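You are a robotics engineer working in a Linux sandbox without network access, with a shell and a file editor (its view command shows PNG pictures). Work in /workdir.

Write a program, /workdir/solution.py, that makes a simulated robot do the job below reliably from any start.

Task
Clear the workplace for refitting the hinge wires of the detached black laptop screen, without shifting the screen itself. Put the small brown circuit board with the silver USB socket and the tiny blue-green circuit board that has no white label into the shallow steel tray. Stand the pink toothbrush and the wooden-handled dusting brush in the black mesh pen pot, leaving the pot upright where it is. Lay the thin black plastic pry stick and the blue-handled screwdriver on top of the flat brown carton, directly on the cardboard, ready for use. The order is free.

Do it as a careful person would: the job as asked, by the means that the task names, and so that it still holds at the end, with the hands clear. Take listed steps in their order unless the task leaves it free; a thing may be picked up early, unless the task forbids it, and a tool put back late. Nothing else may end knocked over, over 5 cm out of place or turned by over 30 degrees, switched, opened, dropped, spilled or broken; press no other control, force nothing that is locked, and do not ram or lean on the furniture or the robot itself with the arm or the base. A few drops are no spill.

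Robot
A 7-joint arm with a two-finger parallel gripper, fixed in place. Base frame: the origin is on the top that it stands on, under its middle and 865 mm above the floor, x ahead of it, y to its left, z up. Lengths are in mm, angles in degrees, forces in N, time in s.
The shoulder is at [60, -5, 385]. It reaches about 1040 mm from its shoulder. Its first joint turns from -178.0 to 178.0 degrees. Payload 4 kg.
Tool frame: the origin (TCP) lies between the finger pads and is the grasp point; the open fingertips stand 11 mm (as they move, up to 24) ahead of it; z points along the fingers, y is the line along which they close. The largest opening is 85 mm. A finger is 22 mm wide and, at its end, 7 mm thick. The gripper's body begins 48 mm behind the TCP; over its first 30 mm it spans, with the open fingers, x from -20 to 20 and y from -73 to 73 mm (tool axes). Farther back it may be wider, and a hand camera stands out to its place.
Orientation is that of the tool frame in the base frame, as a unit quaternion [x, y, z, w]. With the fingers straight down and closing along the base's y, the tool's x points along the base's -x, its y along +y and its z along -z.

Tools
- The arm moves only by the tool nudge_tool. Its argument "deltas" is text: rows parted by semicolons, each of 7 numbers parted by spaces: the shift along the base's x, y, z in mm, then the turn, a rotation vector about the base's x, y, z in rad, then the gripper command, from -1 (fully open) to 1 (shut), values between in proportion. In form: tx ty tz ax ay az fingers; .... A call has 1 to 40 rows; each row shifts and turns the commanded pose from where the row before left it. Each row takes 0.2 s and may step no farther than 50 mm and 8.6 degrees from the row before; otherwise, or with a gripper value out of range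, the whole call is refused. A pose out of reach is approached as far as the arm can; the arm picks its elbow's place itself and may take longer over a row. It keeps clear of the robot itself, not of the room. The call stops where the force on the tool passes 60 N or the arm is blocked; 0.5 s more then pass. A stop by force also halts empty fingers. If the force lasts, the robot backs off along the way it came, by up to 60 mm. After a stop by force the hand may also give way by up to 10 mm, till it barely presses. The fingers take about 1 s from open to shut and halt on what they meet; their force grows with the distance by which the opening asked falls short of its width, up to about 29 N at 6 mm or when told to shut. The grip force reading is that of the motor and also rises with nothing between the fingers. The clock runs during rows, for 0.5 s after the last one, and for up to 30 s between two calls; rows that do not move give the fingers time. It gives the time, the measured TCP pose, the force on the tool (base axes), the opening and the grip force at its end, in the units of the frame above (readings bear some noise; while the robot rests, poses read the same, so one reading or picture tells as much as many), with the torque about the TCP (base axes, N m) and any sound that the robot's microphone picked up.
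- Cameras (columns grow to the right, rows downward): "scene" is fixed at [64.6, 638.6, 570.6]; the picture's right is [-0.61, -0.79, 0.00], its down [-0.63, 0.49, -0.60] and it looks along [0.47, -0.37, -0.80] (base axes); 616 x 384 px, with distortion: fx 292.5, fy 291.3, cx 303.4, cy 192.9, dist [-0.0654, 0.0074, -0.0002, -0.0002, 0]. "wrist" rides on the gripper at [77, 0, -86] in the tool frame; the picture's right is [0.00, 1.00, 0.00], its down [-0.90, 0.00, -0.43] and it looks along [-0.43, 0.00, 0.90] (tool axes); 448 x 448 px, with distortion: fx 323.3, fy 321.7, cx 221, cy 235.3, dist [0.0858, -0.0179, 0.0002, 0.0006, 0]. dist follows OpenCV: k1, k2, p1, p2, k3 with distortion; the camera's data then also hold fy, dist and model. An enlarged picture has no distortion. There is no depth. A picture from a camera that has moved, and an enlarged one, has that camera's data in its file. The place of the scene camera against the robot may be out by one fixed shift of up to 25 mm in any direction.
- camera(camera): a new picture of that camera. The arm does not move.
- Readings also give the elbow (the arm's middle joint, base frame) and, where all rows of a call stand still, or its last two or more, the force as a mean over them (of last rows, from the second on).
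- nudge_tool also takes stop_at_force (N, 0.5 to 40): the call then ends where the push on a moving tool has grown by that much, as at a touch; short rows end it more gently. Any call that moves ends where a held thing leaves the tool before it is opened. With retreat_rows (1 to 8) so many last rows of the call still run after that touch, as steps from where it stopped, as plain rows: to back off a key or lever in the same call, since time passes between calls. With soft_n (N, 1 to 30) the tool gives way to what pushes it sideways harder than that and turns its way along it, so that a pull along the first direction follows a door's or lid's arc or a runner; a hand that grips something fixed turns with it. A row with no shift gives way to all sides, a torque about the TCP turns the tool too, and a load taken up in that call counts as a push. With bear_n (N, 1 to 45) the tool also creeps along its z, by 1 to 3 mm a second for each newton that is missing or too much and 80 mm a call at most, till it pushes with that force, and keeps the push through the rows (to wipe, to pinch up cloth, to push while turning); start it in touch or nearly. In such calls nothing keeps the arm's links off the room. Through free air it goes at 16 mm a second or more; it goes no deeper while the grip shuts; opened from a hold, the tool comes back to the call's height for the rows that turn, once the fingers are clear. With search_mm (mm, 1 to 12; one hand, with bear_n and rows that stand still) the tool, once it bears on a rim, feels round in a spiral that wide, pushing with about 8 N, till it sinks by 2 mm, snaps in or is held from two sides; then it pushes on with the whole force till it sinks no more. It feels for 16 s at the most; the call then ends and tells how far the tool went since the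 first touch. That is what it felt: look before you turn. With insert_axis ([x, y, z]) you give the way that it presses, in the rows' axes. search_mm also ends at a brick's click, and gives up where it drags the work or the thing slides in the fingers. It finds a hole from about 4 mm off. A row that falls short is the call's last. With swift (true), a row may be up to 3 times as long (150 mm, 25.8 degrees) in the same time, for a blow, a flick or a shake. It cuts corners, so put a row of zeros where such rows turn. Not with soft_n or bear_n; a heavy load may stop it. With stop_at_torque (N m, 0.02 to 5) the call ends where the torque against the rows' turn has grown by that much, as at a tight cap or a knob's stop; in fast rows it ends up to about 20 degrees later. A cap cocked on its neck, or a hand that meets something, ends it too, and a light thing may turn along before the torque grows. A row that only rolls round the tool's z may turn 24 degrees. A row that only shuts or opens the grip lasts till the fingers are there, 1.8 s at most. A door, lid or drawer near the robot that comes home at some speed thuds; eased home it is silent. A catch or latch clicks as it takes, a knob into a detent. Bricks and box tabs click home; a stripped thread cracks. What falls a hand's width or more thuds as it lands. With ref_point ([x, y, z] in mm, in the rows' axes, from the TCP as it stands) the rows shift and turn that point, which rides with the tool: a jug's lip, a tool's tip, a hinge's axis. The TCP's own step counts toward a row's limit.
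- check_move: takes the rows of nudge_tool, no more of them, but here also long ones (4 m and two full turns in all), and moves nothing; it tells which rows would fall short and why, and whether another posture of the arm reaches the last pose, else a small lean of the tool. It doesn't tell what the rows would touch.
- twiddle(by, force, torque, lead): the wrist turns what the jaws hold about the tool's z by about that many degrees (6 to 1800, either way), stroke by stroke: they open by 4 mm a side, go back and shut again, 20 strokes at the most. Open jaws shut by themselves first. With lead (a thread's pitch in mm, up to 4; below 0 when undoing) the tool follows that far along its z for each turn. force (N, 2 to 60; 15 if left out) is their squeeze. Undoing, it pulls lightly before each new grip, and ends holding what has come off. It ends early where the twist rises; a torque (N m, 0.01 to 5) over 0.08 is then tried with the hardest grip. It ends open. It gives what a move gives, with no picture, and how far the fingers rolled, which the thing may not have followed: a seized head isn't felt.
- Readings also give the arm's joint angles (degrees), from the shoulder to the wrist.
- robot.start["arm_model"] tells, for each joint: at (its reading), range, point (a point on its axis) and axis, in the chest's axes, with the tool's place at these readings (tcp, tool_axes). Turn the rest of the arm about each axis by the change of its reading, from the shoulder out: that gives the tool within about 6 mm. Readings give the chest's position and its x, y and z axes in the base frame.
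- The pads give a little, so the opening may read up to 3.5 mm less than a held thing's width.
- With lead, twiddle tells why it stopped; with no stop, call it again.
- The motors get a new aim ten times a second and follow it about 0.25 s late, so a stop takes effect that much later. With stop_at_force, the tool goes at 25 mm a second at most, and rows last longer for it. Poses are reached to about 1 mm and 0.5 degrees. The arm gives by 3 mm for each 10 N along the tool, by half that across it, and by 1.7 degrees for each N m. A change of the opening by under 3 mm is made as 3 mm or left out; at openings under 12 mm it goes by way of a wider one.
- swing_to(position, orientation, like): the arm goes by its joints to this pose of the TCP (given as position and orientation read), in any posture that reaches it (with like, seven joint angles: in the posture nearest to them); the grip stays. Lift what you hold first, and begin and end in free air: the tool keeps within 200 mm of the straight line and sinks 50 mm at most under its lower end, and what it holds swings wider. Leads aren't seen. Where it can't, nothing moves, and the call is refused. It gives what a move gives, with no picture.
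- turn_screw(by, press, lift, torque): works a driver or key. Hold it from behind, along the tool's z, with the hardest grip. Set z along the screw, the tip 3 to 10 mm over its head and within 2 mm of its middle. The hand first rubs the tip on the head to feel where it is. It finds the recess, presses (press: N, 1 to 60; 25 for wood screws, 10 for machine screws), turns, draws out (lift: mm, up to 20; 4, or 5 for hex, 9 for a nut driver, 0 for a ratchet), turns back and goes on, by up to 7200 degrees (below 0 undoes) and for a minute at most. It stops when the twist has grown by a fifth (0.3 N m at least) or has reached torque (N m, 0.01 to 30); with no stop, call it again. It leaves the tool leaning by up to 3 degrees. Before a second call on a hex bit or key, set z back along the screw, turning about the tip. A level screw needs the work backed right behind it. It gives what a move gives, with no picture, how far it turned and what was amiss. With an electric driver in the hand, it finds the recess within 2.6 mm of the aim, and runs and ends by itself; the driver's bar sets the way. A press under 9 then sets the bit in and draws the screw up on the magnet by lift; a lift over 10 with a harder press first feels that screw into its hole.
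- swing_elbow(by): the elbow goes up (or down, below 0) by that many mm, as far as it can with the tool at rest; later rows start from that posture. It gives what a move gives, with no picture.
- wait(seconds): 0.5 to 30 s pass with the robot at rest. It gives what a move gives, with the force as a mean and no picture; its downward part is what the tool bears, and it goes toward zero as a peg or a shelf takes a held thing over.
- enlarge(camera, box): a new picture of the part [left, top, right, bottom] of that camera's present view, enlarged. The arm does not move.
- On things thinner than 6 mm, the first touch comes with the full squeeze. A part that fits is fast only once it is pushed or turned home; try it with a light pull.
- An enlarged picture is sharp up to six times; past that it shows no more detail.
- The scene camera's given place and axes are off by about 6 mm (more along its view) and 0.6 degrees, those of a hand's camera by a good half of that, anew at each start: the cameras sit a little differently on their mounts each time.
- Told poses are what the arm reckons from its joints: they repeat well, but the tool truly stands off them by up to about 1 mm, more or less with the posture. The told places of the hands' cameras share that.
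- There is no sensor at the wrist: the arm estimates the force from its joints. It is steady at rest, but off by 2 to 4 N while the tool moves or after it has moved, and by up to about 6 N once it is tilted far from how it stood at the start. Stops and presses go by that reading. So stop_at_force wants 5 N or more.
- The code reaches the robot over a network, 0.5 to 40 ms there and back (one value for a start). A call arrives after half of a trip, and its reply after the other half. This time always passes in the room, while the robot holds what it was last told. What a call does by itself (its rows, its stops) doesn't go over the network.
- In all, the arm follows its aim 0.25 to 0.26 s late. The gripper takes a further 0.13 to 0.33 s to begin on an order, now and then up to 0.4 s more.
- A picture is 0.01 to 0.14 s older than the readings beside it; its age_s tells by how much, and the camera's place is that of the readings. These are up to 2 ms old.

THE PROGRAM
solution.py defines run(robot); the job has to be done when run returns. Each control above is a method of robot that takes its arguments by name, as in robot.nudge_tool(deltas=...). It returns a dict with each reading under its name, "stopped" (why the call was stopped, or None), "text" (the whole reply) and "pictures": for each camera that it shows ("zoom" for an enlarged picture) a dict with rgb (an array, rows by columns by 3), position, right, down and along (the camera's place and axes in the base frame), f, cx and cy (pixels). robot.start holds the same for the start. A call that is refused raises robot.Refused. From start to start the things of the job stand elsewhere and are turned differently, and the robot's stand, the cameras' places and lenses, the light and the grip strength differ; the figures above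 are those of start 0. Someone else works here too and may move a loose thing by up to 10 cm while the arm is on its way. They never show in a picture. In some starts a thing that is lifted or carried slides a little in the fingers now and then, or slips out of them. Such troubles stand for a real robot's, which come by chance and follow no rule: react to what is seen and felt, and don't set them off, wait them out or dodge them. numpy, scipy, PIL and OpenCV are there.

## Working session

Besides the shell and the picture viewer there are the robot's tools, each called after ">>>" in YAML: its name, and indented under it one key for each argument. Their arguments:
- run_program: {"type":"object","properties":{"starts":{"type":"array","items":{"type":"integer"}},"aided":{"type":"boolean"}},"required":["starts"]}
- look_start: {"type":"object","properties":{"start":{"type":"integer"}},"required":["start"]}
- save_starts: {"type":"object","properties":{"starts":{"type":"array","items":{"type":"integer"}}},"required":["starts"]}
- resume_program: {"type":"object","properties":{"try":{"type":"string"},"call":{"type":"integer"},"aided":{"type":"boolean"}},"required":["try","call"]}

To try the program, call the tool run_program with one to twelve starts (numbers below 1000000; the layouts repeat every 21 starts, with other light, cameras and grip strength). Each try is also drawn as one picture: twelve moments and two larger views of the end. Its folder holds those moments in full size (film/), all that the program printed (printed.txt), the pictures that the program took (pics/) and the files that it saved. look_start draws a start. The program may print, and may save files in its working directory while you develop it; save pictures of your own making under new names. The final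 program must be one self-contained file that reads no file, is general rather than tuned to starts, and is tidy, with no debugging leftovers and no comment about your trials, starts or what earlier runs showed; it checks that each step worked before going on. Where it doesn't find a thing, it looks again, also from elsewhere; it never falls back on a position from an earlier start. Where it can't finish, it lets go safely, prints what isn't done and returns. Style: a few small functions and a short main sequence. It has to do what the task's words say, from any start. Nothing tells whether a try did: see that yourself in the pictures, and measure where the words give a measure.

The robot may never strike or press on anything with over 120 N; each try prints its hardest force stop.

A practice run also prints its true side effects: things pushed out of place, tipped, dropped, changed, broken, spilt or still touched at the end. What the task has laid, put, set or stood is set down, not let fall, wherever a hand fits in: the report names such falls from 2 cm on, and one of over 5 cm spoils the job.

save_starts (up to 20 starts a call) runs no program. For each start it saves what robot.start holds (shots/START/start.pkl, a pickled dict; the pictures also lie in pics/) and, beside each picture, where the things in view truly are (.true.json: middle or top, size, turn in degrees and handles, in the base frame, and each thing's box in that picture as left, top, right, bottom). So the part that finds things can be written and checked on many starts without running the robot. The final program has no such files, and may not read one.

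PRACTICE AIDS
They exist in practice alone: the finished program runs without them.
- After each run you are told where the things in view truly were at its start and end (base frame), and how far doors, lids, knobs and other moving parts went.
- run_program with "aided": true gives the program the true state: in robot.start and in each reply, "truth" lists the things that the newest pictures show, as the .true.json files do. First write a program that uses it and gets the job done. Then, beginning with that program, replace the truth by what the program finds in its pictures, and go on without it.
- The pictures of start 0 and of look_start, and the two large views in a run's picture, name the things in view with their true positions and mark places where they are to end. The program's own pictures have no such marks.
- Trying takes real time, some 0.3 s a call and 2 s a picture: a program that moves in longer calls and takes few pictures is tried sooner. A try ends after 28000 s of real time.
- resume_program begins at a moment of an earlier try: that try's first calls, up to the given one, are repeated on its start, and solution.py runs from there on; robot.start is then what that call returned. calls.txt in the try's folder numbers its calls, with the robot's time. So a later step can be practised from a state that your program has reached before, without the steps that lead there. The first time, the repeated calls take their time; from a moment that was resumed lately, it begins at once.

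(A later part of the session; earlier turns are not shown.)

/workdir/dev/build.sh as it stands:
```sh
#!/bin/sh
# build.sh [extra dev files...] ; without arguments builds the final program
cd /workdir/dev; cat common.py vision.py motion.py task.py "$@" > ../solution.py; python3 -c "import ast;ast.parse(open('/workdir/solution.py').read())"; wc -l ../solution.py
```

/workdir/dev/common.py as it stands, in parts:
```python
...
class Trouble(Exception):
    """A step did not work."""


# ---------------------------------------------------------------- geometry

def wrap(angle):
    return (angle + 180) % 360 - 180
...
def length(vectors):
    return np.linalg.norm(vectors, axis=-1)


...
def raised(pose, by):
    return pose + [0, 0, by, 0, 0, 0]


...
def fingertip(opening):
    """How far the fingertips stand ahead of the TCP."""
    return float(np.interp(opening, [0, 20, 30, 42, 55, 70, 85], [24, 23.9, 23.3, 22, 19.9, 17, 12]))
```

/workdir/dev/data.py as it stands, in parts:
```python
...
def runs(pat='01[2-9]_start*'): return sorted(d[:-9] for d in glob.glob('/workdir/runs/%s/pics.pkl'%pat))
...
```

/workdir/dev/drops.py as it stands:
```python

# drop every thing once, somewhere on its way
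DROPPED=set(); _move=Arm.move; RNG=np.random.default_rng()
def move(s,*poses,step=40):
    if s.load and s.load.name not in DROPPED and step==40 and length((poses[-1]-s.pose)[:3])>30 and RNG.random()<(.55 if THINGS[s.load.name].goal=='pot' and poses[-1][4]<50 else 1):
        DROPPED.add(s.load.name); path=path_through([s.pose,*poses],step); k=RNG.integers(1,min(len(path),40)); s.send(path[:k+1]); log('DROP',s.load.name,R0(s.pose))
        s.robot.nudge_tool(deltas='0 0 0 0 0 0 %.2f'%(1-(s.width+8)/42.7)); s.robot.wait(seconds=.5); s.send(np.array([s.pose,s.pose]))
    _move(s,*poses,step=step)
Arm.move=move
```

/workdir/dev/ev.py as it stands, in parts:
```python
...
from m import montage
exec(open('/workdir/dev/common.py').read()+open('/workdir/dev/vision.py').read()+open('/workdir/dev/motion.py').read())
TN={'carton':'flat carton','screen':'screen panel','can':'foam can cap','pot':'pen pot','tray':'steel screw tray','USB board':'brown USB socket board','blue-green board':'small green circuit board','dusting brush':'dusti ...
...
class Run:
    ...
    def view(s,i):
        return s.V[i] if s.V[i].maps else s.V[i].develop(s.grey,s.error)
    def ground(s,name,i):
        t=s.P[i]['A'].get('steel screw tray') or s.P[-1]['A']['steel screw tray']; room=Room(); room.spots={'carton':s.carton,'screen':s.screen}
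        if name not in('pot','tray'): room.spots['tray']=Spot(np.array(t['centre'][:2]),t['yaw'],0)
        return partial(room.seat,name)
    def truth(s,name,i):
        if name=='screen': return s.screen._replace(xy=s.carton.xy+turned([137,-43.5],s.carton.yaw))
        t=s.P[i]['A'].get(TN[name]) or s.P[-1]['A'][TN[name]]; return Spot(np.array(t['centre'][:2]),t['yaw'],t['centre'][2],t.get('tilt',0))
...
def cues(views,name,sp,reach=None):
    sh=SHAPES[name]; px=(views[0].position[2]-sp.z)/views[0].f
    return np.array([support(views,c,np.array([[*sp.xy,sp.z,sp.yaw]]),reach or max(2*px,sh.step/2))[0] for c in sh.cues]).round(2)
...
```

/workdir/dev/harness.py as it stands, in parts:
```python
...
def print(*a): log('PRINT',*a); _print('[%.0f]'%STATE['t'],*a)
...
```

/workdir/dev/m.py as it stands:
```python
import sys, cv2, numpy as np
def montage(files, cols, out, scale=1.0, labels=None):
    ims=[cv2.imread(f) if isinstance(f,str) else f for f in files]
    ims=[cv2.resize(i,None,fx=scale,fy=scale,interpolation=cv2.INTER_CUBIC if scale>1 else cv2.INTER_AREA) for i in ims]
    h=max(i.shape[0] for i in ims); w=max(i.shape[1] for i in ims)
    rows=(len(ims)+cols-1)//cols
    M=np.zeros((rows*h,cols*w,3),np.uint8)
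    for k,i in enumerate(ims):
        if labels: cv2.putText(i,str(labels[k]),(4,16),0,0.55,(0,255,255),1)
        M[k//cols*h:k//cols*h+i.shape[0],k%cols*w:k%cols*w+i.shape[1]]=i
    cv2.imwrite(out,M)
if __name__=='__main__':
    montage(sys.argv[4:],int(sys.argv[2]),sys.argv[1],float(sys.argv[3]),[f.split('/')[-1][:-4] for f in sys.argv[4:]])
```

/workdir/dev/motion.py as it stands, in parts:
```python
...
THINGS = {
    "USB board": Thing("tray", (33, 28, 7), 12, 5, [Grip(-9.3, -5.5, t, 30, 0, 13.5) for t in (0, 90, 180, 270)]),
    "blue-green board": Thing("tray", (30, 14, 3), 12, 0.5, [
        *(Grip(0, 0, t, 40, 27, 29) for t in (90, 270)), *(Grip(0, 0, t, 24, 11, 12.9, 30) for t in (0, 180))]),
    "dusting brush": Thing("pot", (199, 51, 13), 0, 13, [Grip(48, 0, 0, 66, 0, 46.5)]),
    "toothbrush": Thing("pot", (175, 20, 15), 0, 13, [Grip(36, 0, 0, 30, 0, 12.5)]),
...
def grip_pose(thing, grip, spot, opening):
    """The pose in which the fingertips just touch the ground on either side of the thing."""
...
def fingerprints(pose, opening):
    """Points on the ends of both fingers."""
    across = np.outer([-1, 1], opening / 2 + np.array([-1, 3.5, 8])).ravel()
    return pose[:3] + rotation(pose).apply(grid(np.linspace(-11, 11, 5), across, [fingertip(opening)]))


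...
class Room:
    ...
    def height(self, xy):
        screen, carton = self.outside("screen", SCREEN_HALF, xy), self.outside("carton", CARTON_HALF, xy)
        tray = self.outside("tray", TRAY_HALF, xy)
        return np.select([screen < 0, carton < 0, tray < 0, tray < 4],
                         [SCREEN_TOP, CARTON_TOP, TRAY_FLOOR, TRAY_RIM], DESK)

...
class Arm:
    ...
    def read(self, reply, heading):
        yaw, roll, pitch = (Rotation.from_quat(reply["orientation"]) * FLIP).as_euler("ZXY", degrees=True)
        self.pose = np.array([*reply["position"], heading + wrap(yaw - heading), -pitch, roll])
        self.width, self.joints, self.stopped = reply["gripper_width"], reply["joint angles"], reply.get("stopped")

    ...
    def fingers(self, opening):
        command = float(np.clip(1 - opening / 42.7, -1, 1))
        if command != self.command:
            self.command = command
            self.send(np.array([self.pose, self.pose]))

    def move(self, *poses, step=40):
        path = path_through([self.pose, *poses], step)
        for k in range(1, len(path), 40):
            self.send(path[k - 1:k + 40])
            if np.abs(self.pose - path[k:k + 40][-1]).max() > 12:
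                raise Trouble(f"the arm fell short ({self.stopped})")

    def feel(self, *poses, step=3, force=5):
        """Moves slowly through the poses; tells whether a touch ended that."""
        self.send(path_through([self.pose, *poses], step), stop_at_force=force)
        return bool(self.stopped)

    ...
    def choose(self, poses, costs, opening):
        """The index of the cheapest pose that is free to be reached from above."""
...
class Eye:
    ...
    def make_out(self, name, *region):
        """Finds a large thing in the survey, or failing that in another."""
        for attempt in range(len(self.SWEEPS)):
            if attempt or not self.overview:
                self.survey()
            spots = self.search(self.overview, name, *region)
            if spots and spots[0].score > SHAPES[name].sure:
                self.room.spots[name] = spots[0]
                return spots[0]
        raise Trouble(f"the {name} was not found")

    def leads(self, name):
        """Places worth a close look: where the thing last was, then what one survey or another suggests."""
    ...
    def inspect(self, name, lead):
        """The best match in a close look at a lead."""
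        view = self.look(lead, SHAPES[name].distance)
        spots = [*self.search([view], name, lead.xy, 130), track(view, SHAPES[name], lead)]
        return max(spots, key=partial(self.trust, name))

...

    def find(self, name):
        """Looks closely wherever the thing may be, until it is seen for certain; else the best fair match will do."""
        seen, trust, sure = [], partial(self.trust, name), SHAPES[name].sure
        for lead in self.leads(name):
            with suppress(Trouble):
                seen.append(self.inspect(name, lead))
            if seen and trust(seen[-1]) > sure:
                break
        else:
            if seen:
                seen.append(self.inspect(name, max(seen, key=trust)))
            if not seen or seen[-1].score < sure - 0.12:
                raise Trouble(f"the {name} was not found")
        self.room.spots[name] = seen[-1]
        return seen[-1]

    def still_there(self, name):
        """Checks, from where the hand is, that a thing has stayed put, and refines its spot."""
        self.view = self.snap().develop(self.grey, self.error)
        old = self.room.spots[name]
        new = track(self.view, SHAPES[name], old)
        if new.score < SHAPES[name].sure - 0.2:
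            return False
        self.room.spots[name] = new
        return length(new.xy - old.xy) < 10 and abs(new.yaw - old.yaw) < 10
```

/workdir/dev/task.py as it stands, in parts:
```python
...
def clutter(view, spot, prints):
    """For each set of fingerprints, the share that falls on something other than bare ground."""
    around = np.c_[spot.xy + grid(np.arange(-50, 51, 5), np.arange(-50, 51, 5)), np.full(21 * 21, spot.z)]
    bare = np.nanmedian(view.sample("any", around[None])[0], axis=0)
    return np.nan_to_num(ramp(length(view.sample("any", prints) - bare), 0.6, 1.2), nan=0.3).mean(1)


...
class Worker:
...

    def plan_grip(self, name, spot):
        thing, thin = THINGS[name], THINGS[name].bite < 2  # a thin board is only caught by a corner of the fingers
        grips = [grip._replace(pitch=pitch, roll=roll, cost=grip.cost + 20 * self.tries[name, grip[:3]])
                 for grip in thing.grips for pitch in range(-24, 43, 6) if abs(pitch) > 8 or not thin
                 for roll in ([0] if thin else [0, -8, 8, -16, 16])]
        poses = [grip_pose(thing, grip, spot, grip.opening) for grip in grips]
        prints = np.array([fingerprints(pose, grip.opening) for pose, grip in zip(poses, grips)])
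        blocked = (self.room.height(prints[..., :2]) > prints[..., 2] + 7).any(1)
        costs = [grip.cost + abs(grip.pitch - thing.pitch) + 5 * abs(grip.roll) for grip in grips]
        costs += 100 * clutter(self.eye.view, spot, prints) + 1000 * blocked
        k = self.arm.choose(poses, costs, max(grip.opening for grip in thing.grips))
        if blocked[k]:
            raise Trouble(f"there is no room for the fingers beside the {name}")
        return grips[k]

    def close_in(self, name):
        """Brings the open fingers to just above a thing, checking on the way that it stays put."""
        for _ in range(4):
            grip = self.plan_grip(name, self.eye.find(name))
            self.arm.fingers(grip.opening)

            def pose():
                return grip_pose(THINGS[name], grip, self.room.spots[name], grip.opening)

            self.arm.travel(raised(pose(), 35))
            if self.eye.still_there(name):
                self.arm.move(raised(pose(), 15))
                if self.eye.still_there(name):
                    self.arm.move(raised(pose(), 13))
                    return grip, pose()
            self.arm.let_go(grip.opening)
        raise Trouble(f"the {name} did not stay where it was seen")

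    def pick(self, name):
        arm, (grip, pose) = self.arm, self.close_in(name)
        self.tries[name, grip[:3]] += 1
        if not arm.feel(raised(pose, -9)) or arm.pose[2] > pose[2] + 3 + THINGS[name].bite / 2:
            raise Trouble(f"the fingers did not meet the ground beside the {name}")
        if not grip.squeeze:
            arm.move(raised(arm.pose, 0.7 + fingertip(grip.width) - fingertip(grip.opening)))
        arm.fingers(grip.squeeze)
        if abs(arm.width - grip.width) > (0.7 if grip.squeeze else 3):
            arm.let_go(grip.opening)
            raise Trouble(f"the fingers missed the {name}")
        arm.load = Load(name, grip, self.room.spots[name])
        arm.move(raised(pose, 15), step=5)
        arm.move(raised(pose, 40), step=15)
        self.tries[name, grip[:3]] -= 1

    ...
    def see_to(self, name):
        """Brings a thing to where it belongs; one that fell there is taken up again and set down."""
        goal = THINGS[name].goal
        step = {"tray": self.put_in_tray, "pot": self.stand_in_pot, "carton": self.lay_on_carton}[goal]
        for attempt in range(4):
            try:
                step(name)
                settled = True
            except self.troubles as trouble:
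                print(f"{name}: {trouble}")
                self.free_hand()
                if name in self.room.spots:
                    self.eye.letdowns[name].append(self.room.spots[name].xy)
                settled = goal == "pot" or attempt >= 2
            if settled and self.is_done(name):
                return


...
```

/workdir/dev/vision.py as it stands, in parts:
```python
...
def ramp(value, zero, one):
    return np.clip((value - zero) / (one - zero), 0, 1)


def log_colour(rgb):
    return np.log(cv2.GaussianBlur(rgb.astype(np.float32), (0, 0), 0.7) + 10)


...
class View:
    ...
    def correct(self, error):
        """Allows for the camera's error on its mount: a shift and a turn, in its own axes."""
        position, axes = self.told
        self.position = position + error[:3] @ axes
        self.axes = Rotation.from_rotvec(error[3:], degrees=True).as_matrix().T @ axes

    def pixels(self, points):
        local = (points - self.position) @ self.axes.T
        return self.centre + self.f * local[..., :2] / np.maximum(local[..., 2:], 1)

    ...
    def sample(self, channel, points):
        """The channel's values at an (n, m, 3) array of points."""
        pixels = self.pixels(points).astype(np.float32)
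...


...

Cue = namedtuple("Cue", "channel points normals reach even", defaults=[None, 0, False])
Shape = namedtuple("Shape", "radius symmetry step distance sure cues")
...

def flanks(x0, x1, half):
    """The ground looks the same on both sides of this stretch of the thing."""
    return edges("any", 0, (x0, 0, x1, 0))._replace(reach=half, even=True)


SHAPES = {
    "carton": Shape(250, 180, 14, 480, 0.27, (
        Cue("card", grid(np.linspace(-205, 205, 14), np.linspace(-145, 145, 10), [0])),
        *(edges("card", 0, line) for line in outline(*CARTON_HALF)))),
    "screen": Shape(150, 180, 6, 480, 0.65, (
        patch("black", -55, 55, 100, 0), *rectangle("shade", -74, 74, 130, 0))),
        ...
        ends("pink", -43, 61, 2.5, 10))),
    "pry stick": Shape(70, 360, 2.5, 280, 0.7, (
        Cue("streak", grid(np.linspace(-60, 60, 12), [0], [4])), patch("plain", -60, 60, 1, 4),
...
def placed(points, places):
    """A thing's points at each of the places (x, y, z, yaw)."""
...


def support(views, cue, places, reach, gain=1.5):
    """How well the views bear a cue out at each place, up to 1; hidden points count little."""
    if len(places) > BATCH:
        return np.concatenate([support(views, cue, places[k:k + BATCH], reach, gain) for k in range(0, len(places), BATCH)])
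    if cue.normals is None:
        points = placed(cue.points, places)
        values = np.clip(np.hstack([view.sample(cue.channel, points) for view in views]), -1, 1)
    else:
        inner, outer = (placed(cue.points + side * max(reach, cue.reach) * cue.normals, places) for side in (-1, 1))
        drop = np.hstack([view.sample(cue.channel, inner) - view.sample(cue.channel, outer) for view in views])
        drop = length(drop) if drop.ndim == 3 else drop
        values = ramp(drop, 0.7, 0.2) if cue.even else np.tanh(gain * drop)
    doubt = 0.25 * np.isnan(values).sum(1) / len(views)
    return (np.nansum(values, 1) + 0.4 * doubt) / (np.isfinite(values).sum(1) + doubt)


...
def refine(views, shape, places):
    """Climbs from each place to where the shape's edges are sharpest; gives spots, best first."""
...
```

```bash
cd /workdir && python3 - <<'E'
v=open('dev/vision.py').read()
v=v.replace('Cue = namedtuple("Cue", "channel points normals reach even", defaults=[None, 0, False])','Cue = namedtuple("Cue", "channel points normals reach", defaults=[None, 0])')
v=v.replace(v[v.index('def flanks'):v.index('SHAPES = {')],'')
v=v.replace('''        drop = length(drop) if drop.ndim == 3 else drop
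        values = ramp(drop, 0.7, 0.2) if cue.even else np.tanh(gain * drop)
''','''        values = np.tanh(gain * (length(drop) if drop.ndim == 3 else drop))
''').replace('Shape(70, 360, 2.5, 280, 0.7,','Shape(70, 360, 2.5, 280, 0.78,')
open('dev/vision.py','w').write(v)
E
cat > dev/flip.py <<'E'
import sys; sys.path.insert(0,'/workdir/dev')
from ev import *
np.set_printoptions(suppress=True,linewidth=200); ims=[]; name=sys.argv[1]
for d in data.runs(sys.argv[2]):
    R=Run(d); n=0
    for i,p in enumerate(R.P):
        if not re.match('look|hover',p['tag']) or not p['tag'].endswith(TN[name]) or TN[name] not in p['T']: continue
        t=R.truth(name,i); v=R.V[i]; v.correct(R.error)
        if t.score<60 or length(v.pixels(np.r_[t.xy,t.z])-v.centre)>130 or n>2: continue
        n+=1; v=R.view(i); t=t._replace(z=R.ground(name,i)(t.xy[None])[0]); s=refine([v],SHAPES[name],np.array([[*t.xy,t.z,t.yaw]]))[0]
        r,g,b=np.moveaxis(log_colour(v.rgb)-R.grey,-1,0); v.maps['c']=np.dstack([(r+g+b)/3,r-g-.45*(b-g),b-g]).astype('f4')
        print(R.name,i,'tilt',t.score,'%.2f'%s.score,cues([v],name,s),'light,warm,cool',np.nanmedian(v.sample('c',placed(SHAPES[name].cues[0].points,np.array([[*t.xy,t.z,t.yaw]])))[0],0).round(2))
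        c=v.pixels(np.r_[t.xy,t.z]); ims.append(cv2.resize(cv2.getRectSubPix(v.rgb,(130,130),tuple(map(float,c)))[...,::-1],None,fx=2,fy=2))
montage(ims,6,'/workdir/dev/o1.png',1)
E
python3 dev/flip.py 'blue-green board' '0[12][4892]_start*'; python3 dev/ev.py s 'stick' '02[012]_start*' | tail -3
```

```text
27 27 tilt 175 0.94 [1.   0.91 0.91 1.   1.  ] light,warm,cool [-0.22 -0.35 -0.06]
27 28 tilt 175 0.94 [1.   0.9  0.91 1.   1.  ] light,warm,cool [-0.38 -0.52 -0.03]
39 23 tilt 175 0.90 [1.   0.84 0.84 0.99 0.99] light,warm,cool [-0.38 -0.39  0.04]
39 24 tilt 175 0.90 [1.   0.83 0.84 0.98 0.98] light,warm,cool [-0.41 -0.37  0.06]
39 26 tilt 175 0.93 [1.   0.88 0.89 0.99 0.98] light,warm,cool [-0.05 -0.39  0.08]
45 43 tilt 148 0.45 [0.28 0.4  0.34 0.74 0.82] light,warm,cool [-0.97 -0.34 -0.15]
45 56 tilt 148 0.27 [0.07 0.16 0.11 0.74 0.68] light,warm,cool [-0.94 -0.16 -0.2 ]
45 71 tilt 148 0.29 [0.09 0.17 0.17 0.75 0.73] light,warm,cool [-0.97 -0.16 -0.2 ]
pry stick        err mean [ -2.6   0.8 -42.2] sd [  3.3   1.2 157.7] true min 0.75 med 0.82  false max 0.58 med 0.56  time 3.3
```

View /workdir/dev/o1.png

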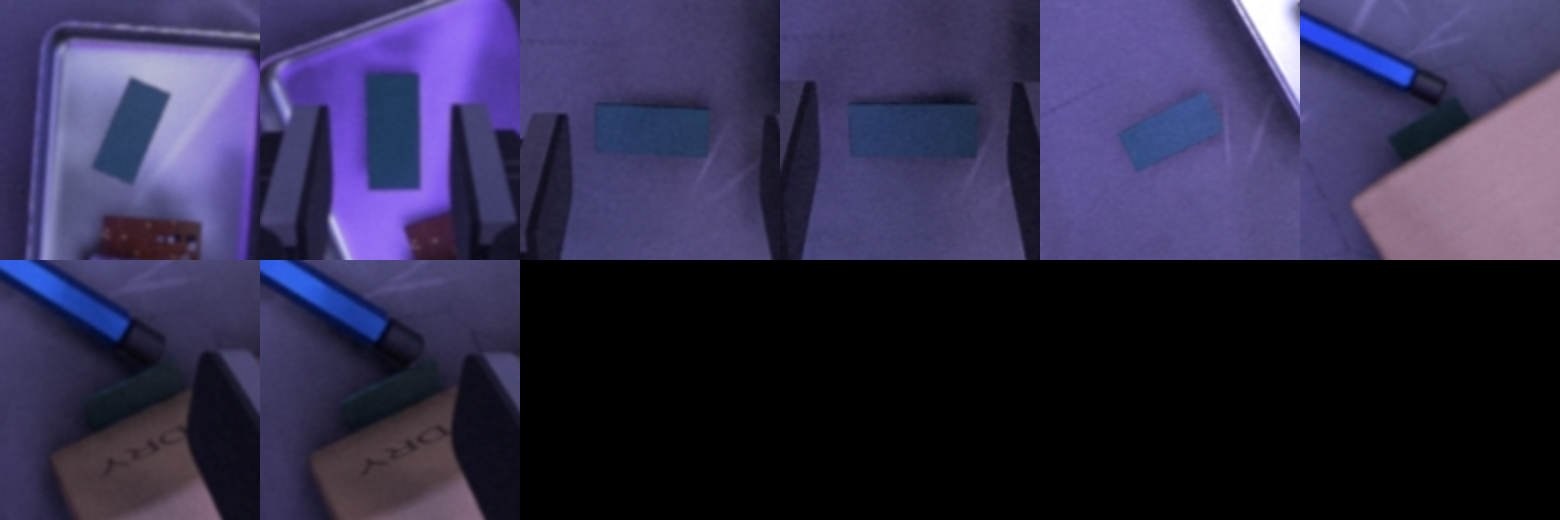

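```bash
cd /workdir && python3 - <<'E'
t=open('dev/task.py').read()
old=t[t.index("    def plan_grip("):t.index("    def close_in(")]
t=t.replace(old,'''    def plan_grip(self, name, spot):
        """The grip whose fingers find bare ground, as upright as may be and unlike those that failed."""
        thing, thin = THINGS[name], THINGS[name].bite < 2  # a thin board is only caught by a corner of the fingers
        grips = [grip._replace(opening=opening, pitch=pitch, roll=roll) for grip in thing.grips
                 for opening in (grip.opening, (grip.opening + grip.width + 2) / 2)
                 for pitch in range(-24, 43, 6) if abs(pitch) > 8 or not thin
                 for roll in ([0] if thin else [0, -8, 8, -16, 16])]
        poses = [grip_pose(thing, grip, spot, grip.opening) for grip in grips]
        prints = np.array([fingerprints(pose, grip.opening) for pose, grip in zip(poses, grips)])
        blocked = (self.room.height(prints[..., :2]) > prints[..., 2] + 1 + thing.bite / 2).any(1)
        costs = [grip.cost + 20 * self.tries[name, grip[:3]] + abs(grip.pitch - thing.pitch) + 5 * abs(grip.roll)
                 - 2 * (grip.opening - grip.width) for grip in grips]
        costs += 100 * clutter(self.eye.view, spot, prints) + 1000 * blocked
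        k = self.arm.choose(poses, costs, max(grip.opening for grip in thing.grips))
        if blocked[k]:
            raise Trouble(f"there is no room for the fingers beside the {name}")
        return grips[k]

''')
old=t[t.index("        if not arm.feel(raised(pose, -9)) or arm.pose[2] > pose[2] + 3"):t.index("        arm.fingers(grip.squeeze)")]
t=t.replace(old,'''        if not arm.feel(raised(pose, -9)):  # this part of the thing overhangs
            arm.move(pose)
        if arm.pose[2] > pose[2] + 3 + THINGS[name].bite / 2:
            raise Trouble(f"something is under the fingers beside the {name}")
        if not grip.squeeze:
            arm.move(raised(arm.pose, 0.7 + fingertip(grip.width) - fingertip(grip.opening)))
''')
t=t.replace('''                settled = True
            except self.troubles''','''                settled = True
            except Missing as trouble:
                return print(trouble)
            except self.troubles''')
open('dev/task.py','w').write(t)
c=open('dev/common.py').read()
c=c.replace('''    """A step did not work."""
''','''    """A step did not work."""


class Missing(Trouble):
    """A thing is nowhere to be seen."""
''')
open('dev/common.py','w').write(c)
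m=open('dev/motion.py').read()
old=m[m.index("    def find(self, name):"):m.index("    def still_there")]
m=m.replace(old,'''    def find(self, name):
        """Looks closely wherever the thing may be, until it is certain; else a fair match near its last place does."""
        fair, trust, last = [], partial(self.trust, name), self.room.spots.get(name)
        for lead in self.leads(name):
            with suppress(Trouble):
                spot = self.inspect(name, lead)
                if trust(spot) > SHAPES[name].sure:
                    break
                if spot.score > SHAPES[name].sure - 0.12 and (not last or length(spot.xy - last.xy) < 160):
                    fair.append(spot)
        else:
            if not fair:
                raise Missing(f"the {name} was not found")
            spot = self.inspect(name, max(fair, key=trust))
        self.room.spots[name] = spot
        return spot

''').replace('''        raise Trouble(f"the {name} was not found")

    def leads''','''        raise Missing(f"the {name} was not found")

    def leads''')
open('dev/motion.py','w').write(m)
E
dev/build.sh harness.py drops.py; rm runs/022*/pics.pkl; rm -rf runs/022*/pics
```

```text
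1009 ../solution.py
```

>>> run_program:
  starts: [56,57,58,59,61]
  aided: true

```text
start 56: the program ran to its end; ended at 2155 s after 1598 calls; force stops 0; side effects: none; picture: runs/023_start56/film.png
truly, at the start (base frame, mm): brown USB socket board middle [699.0, -203.0, -61.0], turned -175.0 degrees; screw tray top [573.0, 319.0, -121.0], turned -120.0 degrees; small green circuit board middle [688.0, -48.0, -69.0], turned -130.0 degrees; steel screw tray middle [573.0, 319.0, -118.0], turned -120.0 degrees; pink toothbrush middle [532.0, -76.0, -63.0], turned 44.0 degrees; pen pot middle [785.0, 342.0, -75.0], turned -45.0 degrees; dusting brush middle [522.0, -152.0, -64.0], turned 37.0 degrees; plastic pry stick middle [584.0, 172.0, -123.0], turned -46.0 degrees; flat carton middle [606.0, -113.0, -98.0], turned -45.0 degrees; small cross screwdriver middle [720.0, 161.0, -119.0], turned 49.0 degrees; foam can cap middle [412.0, -22.0, 157.0], turned 39.0 degrees; foam cleaner can middle [412.0, -22.0, 40.0], turned 39.0 degrees; rubber bumper middle [499.0, -35.0, -69.0], turned -58.0 degrees; steel bracket middle [471.0, 38.0, -69.0], turned 20.0 degrees; curved tweezers leg middle [628.0, -66.0, -66.0], turned to -0.0 degrees (shut 0.0, open 3.0); curved tweezers middle [629.0, -67.0, -69.0], turned -75.0 degrees
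truly, at the end (base frame, mm): brown USB socket board middle [564.0, 300.0, -118.0], turned -120.0 degrees; screw tray top [573.0, 319.0, -121.0], turned -120.0 degrees; small green circuit board middle [592.0, 138.0, -123.0], turned 141.0 degrees; steel screw tray middle [573.0, 319.0, -118.0], turned -120.0 degrees; pink toothbrush middle [784.0, 366.0, -36.0], turned 28.0 degrees; pen pot middle [778.0, 339.0, -75.0], turned -45.0 degrees; dusting brush middle [799.0, 347.0, -36.0], turned 24.0 degrees; plastic pry stick middle [551.0, 9.0, -68.0], turned 15.0 degrees; flat carton middle [606.0, -113.0, -98.0], turned -45.0 degrees; small cross screwdriver middle [537.0, -109.0, -65.0], turned -45.0 degrees; foam can cap middle [412.0, -22.0, 157.0], turned 39.0 degrees; foam cleaner can middle [412.0, -22.0, 40.0], turned 39.0 degrees; wireless card middle [657.0, 347.0, -124.0], turned -39.0 degrees; steel bracket middle [471.0, 38.0, -69.0], turned 20.0 degrees
truly, parts that move: curved tweezers leg turns from 0 (shut) to 3 (open) degrees: -0 at the start, -0 to -0 on the way, -0 at the end; straight tweezers leg turns from 0 (shut) to 3 (open) degrees: -0 at the start, -0 to -0 on the way, -0 at the end; far hinge arm turns from 0 (shut) to 120 (open) degrees: 0 at the start, 0 to 0 on the way, 0 at the end; far hinge inner screw turns from 0 (shut) to 720 (open) degrees: 0 at the start, 0 to 0 on the way, 0 at the end; far hinge outer screw turns from 0 (shut) to 720 (open) degrees: 0 at the start, 0 to 0 on the way, 0 at the end; near hinge outer screw turns from 0 (shut) to 720 (open) degrees: 0 at the start, 0 to 0 on the way, 0 at the end; near hinge inner screw turns from 0 (shut) to 720 (open) degrees: 0 at the start, 0 to 0 on the way, 0 at the end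; near hinge arm turns from 0 (shut) to 120 (open) degrees: 0 at the start, 0 to 0 on the way, 0 at the end
[99] USB board: the USB board slipped out
[160] blue-green board: the blue-green board slipped out
[169] blue-green board: no pose is within reach and clear
[274] blue-green board: no pose is within reach and clear
[482] blue-green board: no pose is within reach and clear
[614] dusting brush: the dusting brush slipped out
[661] dusting brush: the dusting brush did not stay where it was seen
[779] pry stick: the pry stick slipped out
[842] screwdriver: the screwdriver slipped out
[860] screwdriver: something is under the fingers beside the screwdriver
[877] screwdriver: something is under the fingers beside the screwdriver
[898] screwdriver: something is under the fingers beside the screwdriver
[1123] blue-green board: no pose is within reach and clear
[1223] blue-green board: no pose is within reach and clear
[1673] blue-green board: no pose is within reach and clear
[1879] blue-green board: no pose is within reach and clear
[1996] screwdriver: something is under the fingers beside the screwdriver
[2155] Not done: the blue-green board is not in its place

start 57: the program ran to its end; ended at 1380 s after 1051 calls; force stops 0; side effects: none; picture: runs/023_start57/film.png
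truly, at the start (base frame, mm): brown USB socket board middle [746.0, -137.0, -61.0], turned -105.0 degrees; screw tray top [643.0, 346.0, -121.0], turned 161.0 degrees; small green circuit board middle [718.0, 115.0, -69.0], turned 118.0 degrees; steel screw tray middle [643.0, 346.0, -118.0], turned 161.0 degrees; pink toothbrush middle [603.0, -5.0, -63.0], turned 44.0 degrees; pen pot middle [855.0, 413.0, -75.0], turned -45.0 degrees; dusting brush middle [593.0, -81.0, -64.0], turned 37.0 degrees; plastic pry stick middle [800.0, 210.0, -123.0], turned 28.0 degrees; flat carton middle [677.0, -42.0, -98.0], turned -45.0 degrees; small cross screwdriver middle [582.0, 296.0, -119.0], turned 130.0 degrees; foam can cap middle [483.0, 49.0, 157.0], turned 39.0 degrees; foam cleaner can middle [483.0, 49.0, 40.0], turned 39.0 degrees; steel bracket middle [542.0, 108.0, -69.0], turned 20.0 degrees; curved tweezers middle [699.0, 4.0, -69.0], turned -75.0 degrees; curved tweezers leg middle [698.0, 4.0, -66.0], turned to -0.0 degrees (shut 0.0, open 3.0)
truly, at the end (base frame, mm): brown USB socket board middle [667.0, 348.0, -118.0], turned -18.0 degrees; screw tray top [645.0, 351.0, -121.0], turned 161.0 degrees; small green circuit board middle [610.0, 345.0, -119.0], turned 71.0 degrees; steel screw tray middle [645.0, 351.0, -118.0], turned 161.0 degrees; pink toothbrush middle [605.0, -7.0, -63.0], turned 40.0 degrees; pen pot middle [870.0, 416.0, -75.0], turned -46.0 degrees; dusting brush middle [835.0, 400.0, -21.0], turned 26.0 degrees; plastic pry stick middle [704.0, 82.0, -68.0], turned -44.0 degrees; flat carton middle [677.0, -42.0, -98.0], turned -45.0 degrees; small cross screwdriver middle [580.0, 53.0, -65.0], turned -135.0 degrees; foam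 can cap middle [483.0, 49.0, 157.0], turned 39.0 degrees; foam cleaner can middle [483.0, 49.0, 40.0], turned 39.0 degrees; steel bracket middle [542.0, 108.0, -69.0], turned 20.0 degrees; wireless card middle [728.0, 417.0, -124.0], turned -39.0 degrees; small star screwdriver middle [774.0, 255.0, -119.0], turned 43.0 degrees; spare memory module middle [771.0, 389.0, -124.0], turned -45.0 degrees
truly, parts that move: curved tweezers leg turns from 0 (shut) to 3 (open) degrees: -0 at the start, -0 to -0 on the way, -0 at the end; straight tweezers leg turns from 0 (shut) to 3 (open) degrees: -0 at the start, -0 to -0 on the way, -0 at the end; near hinge arm turns from 0 (shut) to 120 (open) degrees: 0 at the start, 0 to 0 on the way, 0 at the end; near hinge inner screw turns from 0 (shut) to 720 (open) degrees: 0 at the start, 0 to 0 on the way, 0 at the end; near hinge outer screw turns from 0 (shut) to 720 (open) degrees: 0 at the start, 0 to 0 on the way, 0 at the end; far hinge arm turns from 0 (shut) to 120 (open) degrees: 0 at the start, 0 to 0 on the way, 0 at the end; far hinge inner screw turns from 0 (shut) to 720 (open) degrees: 0 at the start, 0 to 0 on the way, 0 at the end
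[97] USB board: the USB board slipped out
[162] blue-green board: the blue-green board slipped out
[185] blue-green board: the fingers missed the blue-green board
[203] blue-green board: something is under the fingers beside the blue-green board
[239] dusting brush: the dusting brush slipped out
[296] dusting brush: the dusting brush slipped out
[535] the pot was not found
[619] the pot was not found
[646] pry stick: the pry stick slipped out
[721] screwdriver: the screwdriver slipped out
[1120] the pot was not found
[1199] the pot was not found
[1380] Not done: the dusting brush is not in its place, the toothbrush is not in its place

start 58: the program ran to its end; ended at 2060 s after 1507 calls; force stops 0; side effects: pry stick was dropped, not set down; plastic pry stick was let fall 8 cm into its place; picture: runs/023_start58/film.png
truly, at the start (base frame, mm): brown USB socket board middle [665.0, -112.0, -61.0], turned 106.0 degrees; screw tray top [544.0, 375.0, -121.0], turned -49.0 degrees; small green circuit board middle [612.0, 34.0, -69.0], turned -3.0 degrees; steel screw tray middle [544.0, 375.0, -118.0], turned -49.0 degrees; pink toothbrush middle [497.0, -40.0, -63.0], turned 44.0 degrees; pen pot middle [749.0, 378.0, -75.0], turned -45.0 degrees; dusting brush middle [487.0, -116.0, -64.0], turned 37.0 degrees; plastic pry stick middle [710.0, 174.0, -123.0], turned 46.0 degrees; flat carton middle [571.0, -78.0, -98.0], turned -45.0 degrees; small cross screwdriver middle [474.0, 241.0, -119.0], turned -142.0 degrees; foam can cap middle [377.0, 13.0, 157.0], turned 39.0 degrees; foam cleaner can middle [377.0, 13.0, 40.0], turned 39.0 degrees
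truly, at the end (base frame, mm): brown USB socket board middle [560.0, 363.0, -118.0], turned -136.0 degrees; screw tray top [546.0, 377.0, -121.0], turned -47.0 degrees; small green circuit board middle [556.0, 343.0, -118.0], turned -137.0 degrees; steel screw tray middle [546.0, 377.0, -118.0], turned -47.0 degrees; pink toothbrush middle [752.0, 400.0, -45.0], turned 77.0 degrees; pen pot middle [748.0, 384.0, -75.0], turned -46.0 degrees; dusting brush middle [714.0, 292.0, -105.0], turned 23.0 degrees; plastic pry stick middle [654.0, 109.0, -121.0], turned -48.0 degrees; flat carton middle [571.0, -78.0, -98.0], turned -45.0 degrees; small cross screwdriver middle [517.0, 46.0, -65.0], turned -165.0 degrees; foam can cap middle [377.0, 13.0, 157.0], turned 39.0 degrees; wireless card middle [622.0, 382.0, -124.0], turned -39.0 degrees; spare memory module middle [665.0, 354.0, -124.0], turned -45.0 degrees
truly, parts that move: curved tweezers leg turns from 0 (shut) to 3 (open) degrees: -0 at the start, -0 to -0 on the way, -0 at the end; far hinge arm turns from 0 (shut) to 120 (open) degrees: 0 at the start, 0 to 0 on the way, 0 at the end; far hinge inner screw turns from 0 (shut) to 720 (open) degrees: 0 at the start, 0 to 0 on the way, 0 at the end; far hinge outer screw turns from 0 (shut) to 720 (open) degrees: 0 at the start, 0 to 0 on the way, 0 at the end; straight tweezers leg turns from 0 (shut) to 3 (open) degrees: -0 at the start, -0 to -0 on the way, -0 at the end; near hinge arm turns from 0 (shut) to 120 (open) degrees: 0 at the start, 0 to 0 on the way, 0 at the end
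[86] USB board: the USB board slipped out
[169] blue-green board: the blue-green board slipped out
[194] blue-green board: the fingers missed the blue-green board
[416] blue-green board: the fingers missed the blue-green board
[552] dusting brush: the dusting brush slipped out
[644] the dusting brush was not found
[671] toothbrush: the toothbrush slipped out
[743] pry stick: the pry stick slipped out
[767] pry stick: the fingers missed the pry stick
[793] pry stick: the fingers missed the pry stick
[945] pry stick: the fingers missed the pry stick
[1080] screwdriver: the screwdriver slipped out
[1393] the dusting brush was not found
[1401] pry stick: no pose is within reach and clear
[1414] pry stick: no pose is within reach and clear
[1523] pry stick: no pose is within reach and clear
[1735] pry stick: no pose is within reach and clear
[2060] Not done: the dusting brush is not in its place, the pry stick is not in its place

start 59: the program ran to its end; ended at 764 s after 545 calls; force stops 0; side effects: none; picture: runs/023_start59/film.png
truly, at the start (base frame, mm): brown USB socket board middle [704.0, -188.0, -61.0], turned 92.0 degrees; screw tray top [616.0, 285.0, -121.0], turned -63.0 degrees; small green circuit board middle [518.0, 146.0, -69.0], turned -58.0 degrees; steel screw tray middle [616.0, 285.0, -118.0], turned -63.0 degrees; pink toothbrush middle [497.0, -40.0, -63.0], turned 44.0 degrees; pen pot middle [749.0, 378.0, -75.0], turned -45.0 degrees; dusting brush middle [487.0, -116.0, -64.0], turned 37.0 degrees; plastic pry stick middle [710.0, 174.0, -123.0], turned 46.0 degrees; flat carton middle [571.0, -78.0, -98.0], turned -45.0 degrees; small cross screwdriver middle [684.0, 196.0, -119.0], turned 49.0 degrees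; screen panel middle [641.0, -210.0, -66.0], turned -45.0 degrees; detached screen housing middle [642.0, -210.0, -66.0], turned -45.0 degrees; foam can cap middle [377.0, 13.0, 157.0], turned 39.0 degrees; curved tweezers leg middle [592.0, -31.0, -66.0], turned to -0.0 degrees (shut 0.0, open 3.0); curved tweezers middle [593.0, -31.0, -69.0], turned -75.0 degrees; short curled black aerial wire middle [664.0, -325.0, -62.0]
truly, at the end (base frame, mm): brown USB socket board middle [611.0, 311.0, -118.0], turned 113.0 degrees; screw tray top [615.0, 287.0, -121.0], turned -62.0 degrees; small green circuit board middle [635.0, 275.0, -119.0], turned 169.0 degrees; steel screw tray middle [615.0, 287.0, -118.0], turned -62.0 degrees; pink toothbrush middle [775.0, 367.0, -35.0], turned 24.0 degrees; pen pot middle [750.0, 378.0, -75.0], turned -45.0 degrees; dusting brush middle [768.0, 389.0, -36.0], turned 25.0 degrees; plastic pry stick middle [535.0, -4.0, -68.0], turned -75.0 degrees; flat carton middle [571.0, -78.0, -98.0], turned -45.0 degrees; small cross screwdriver middle [614.0, 36.0, -65.0], turned -45.0 degrees; foam can cap middle [377.0, 13.0, 157.0], turned 39.0 degrees; small star screwdriver middle [666.0, 218.0, -119.0], turned 40.0 degrees; foam cleaner can middle [377.0, 13.0, 40.0], turned 39.0 degrees; wireless card middle [622.0, 382.0, -124.0], turned -39.0 degrees; spare memory module middle [665.0, 354.0, -124.0], turned -45.0 degrees; spare solid state drive middle [707.0, 326.0, -124.0], turned -42.0 degrees
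truly, parts that move: curved tweezers leg turns from 0 (shut) to 3 (open) degrees: -0 at the start, -0 to -0 on the way, -0 at the end; straight tweezers leg turns from 0 (shut) to 3 (open) degrees: -0 at the start, -0 to -0 on the way, -0 at the end; far hinge arm turns from 0 (shut) to 120 (open) degrees: 0 at the start, 0 to 0 on the way, 0 at the end; far hinge inner screw turns from 0 (shut) to 720 (open) degrees: 0 at the start, 0 to 0 on the way, 0 at the end; far hinge outer screw turns from 0 (shut) to 720 (open) degrees: 0 at the start, 0 to 0 on the way, 0 at the end; near hinge arm turns from 0 (shut) to 120 (open) degrees: 0 at the start, 0 to 0 on the way, 0 at the end
[104] USB board: the USB board slipped out
[168] blue-green board: the blue-green board slipped out
[248] blue-green board: the blue-green board did not stay where it was seen
[320] blue-green board: the blue-green board did not stay where it was seen
[489] toothbrush: the toothbrush slipped out
[566] pry stick: the pry stick slipped out
[626] screwdriver: the screwdriver slipped out
[764] All done.

start 61: the program ran to its end; ended at 430 s after 303 calls; force stops 0; side effects: none; picture: runs/023_start61/film.png
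truly, at the start (base frame, mm): brown USB socket board middle [612.0, -299.0, -61.0], turned 8.0 degrees; screw tray top [493.0, 313.0, -121.0], turned 89.0 degrees; small green circuit board middle [508.0, 88.0, -69.0], turned -176.0 degrees; steel screw tray middle [493.0, 313.0, -118.0], turned 89.0 degrees; pink toothbrush middle [497.0, -40.0, -63.0], turned 44.0 degrees; pen pot middle [749.0, 378.0, -75.0], turned -45.0 degrees; dusting brush middle [487.0, -116.0, -64.0], turned 37.0 degrees; plastic pry stick middle [710.0, 174.0, -123.0], turned 46.0 degrees; flat carton middle [571.0, -78.0, -98.0], turned -45.0 degrees; small cross screwdriver middle [658.0, 164.0, -119.0], turned 47.0 degrees; foam can cap middle [377.0, 13.0, 157.0], turned 39.0 degrees; foam cleaner can middle [377.0, 13.0, 40.0], turned 39.0 degrees; steel bracket middle [436.0, 73.0, -69.0], turned 20.0 degrees; rubber bumper middle [463.0, 0.0, -69.0], turned -58.0 degrees; curved tweezers middle [593.0, -31.0, -69.0], turned -75.0 degrees; curved tweezers leg middle [592.0, -31.0, -66.0], turned to -0.0 degrees (shut 0.0, open 3.0)
truly, at the end (base frame, mm): brown USB socket board middle [498.0, 331.0, -118.0], turned 28.0 degrees; screw tray top [494.0, 312.0, -121.0], turned 89.0 degrees; small green circuit board middle [489.0, 291.0, -119.0], turned 89.0 degrees; steel screw tray middle [494.0, 312.0, -118.0], turned 89.0 degrees; pink toothbrush middle [755.0, 406.0, -35.0], turned 28.0 degrees; pen pot middle [750.0, 378.0, -75.0], turned -45.0 degrees; dusting brush middle [770.0, 387.0, -36.0], turned 30.0 degrees; plastic pry stick middle [534.0, -2.0, -68.0], turned -75.0 degrees; flat carton middle [571.0, -78.0, -98.0], turned -45.0 degrees; small cross screwdriver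 middle [499.0, -72.0, -65.0], turned -46.0 degrees; foam can cap middle [377.0, 13.0, 157.0], turned 39.0 degrees; foam cleaner can middle [377.0, 13.0, 40.0], turned 39.0 degrees; steel bracket middle [436.0, 73.0, -69.0], turned 20.0 degrees
truly, parts that move: curved tweezers leg turns from 0 (shut) to 3 (open) degrees: -0 at the start, -0 to -0 on the way, -0 at the end; far hinge arm turns from 0 (shut) to 120 (open) degrees: 0 at the start, 0 to 0 on the way, 0 at the end; near hinge inner screw turns from 0 (shut) to 720 (open) degrees: 0 at the start, 0 to 0 on the way, 0 at the end; near hinge outer screw turns from 0 (shut) to 720 (open) degrees: 0 at the start, 0 to 0 on the way, 0 at the end; near hinge arm turns from 0 (shut) to 120 (open) degrees: 0 at the start, 0 to 0 on the way, 0 at the end; straight tweezers leg turns from 0 (shut) to 3 (open) degrees: -0 at the start, -0 to -0 on the way, -0 at the end
[99] USB board: the USB board slipped out
[157] blue-green board: the blue-green board slipped out
[312] pry stick: the pry stick slipped out
[378] screwdriver: the screwdriver slipped out
[430] All done.
```

```bash
cd /workdir && wc -l dev/*.py && cat dev/build.sh
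```

```text
     8 dev/a.py
    10 dev/after.py
   193 dev/aided_main.py
    22 dev/avg.py
    43 dev/base.py
    14 dev/cal.py
     9 dev/can.py
    18 dev/cl.py
    34 dev/cols.py
    99 dev/common.py
    13 dev/crops.py
    33 dev/data.py
     9 dev/drops.py
    89 dev/ev.py
    14 dev/exp.py
    14 dev/flip.py
    18 dev/fp.py
     9 dev/gridlook.py
    56 dev/harness.py
   163 dev/head.py
    18 dev/jit.py
    13 dev/m.py
   312 dev/motion.py
     8 dev/pics.py
    11 dev/pp.py
    11 dev/prof.py
    13 dev/selfcal.py
    10 dev/show.py
    13 dev/sum.py
    12 dev/sv.py
   223 dev/task.py
   310 dev/vision.py
  1822 total
#!/bin/sh
# build.sh [extra dev files...] ; without arguments builds the final program
cd /workdir/dev; cat common.py vision.py motion.py task.py "$@" > ../solution.py; python3 -c "import ast;ast.parse(open('/workdir/solution.py').read())"; wc -l ../solution.py
```

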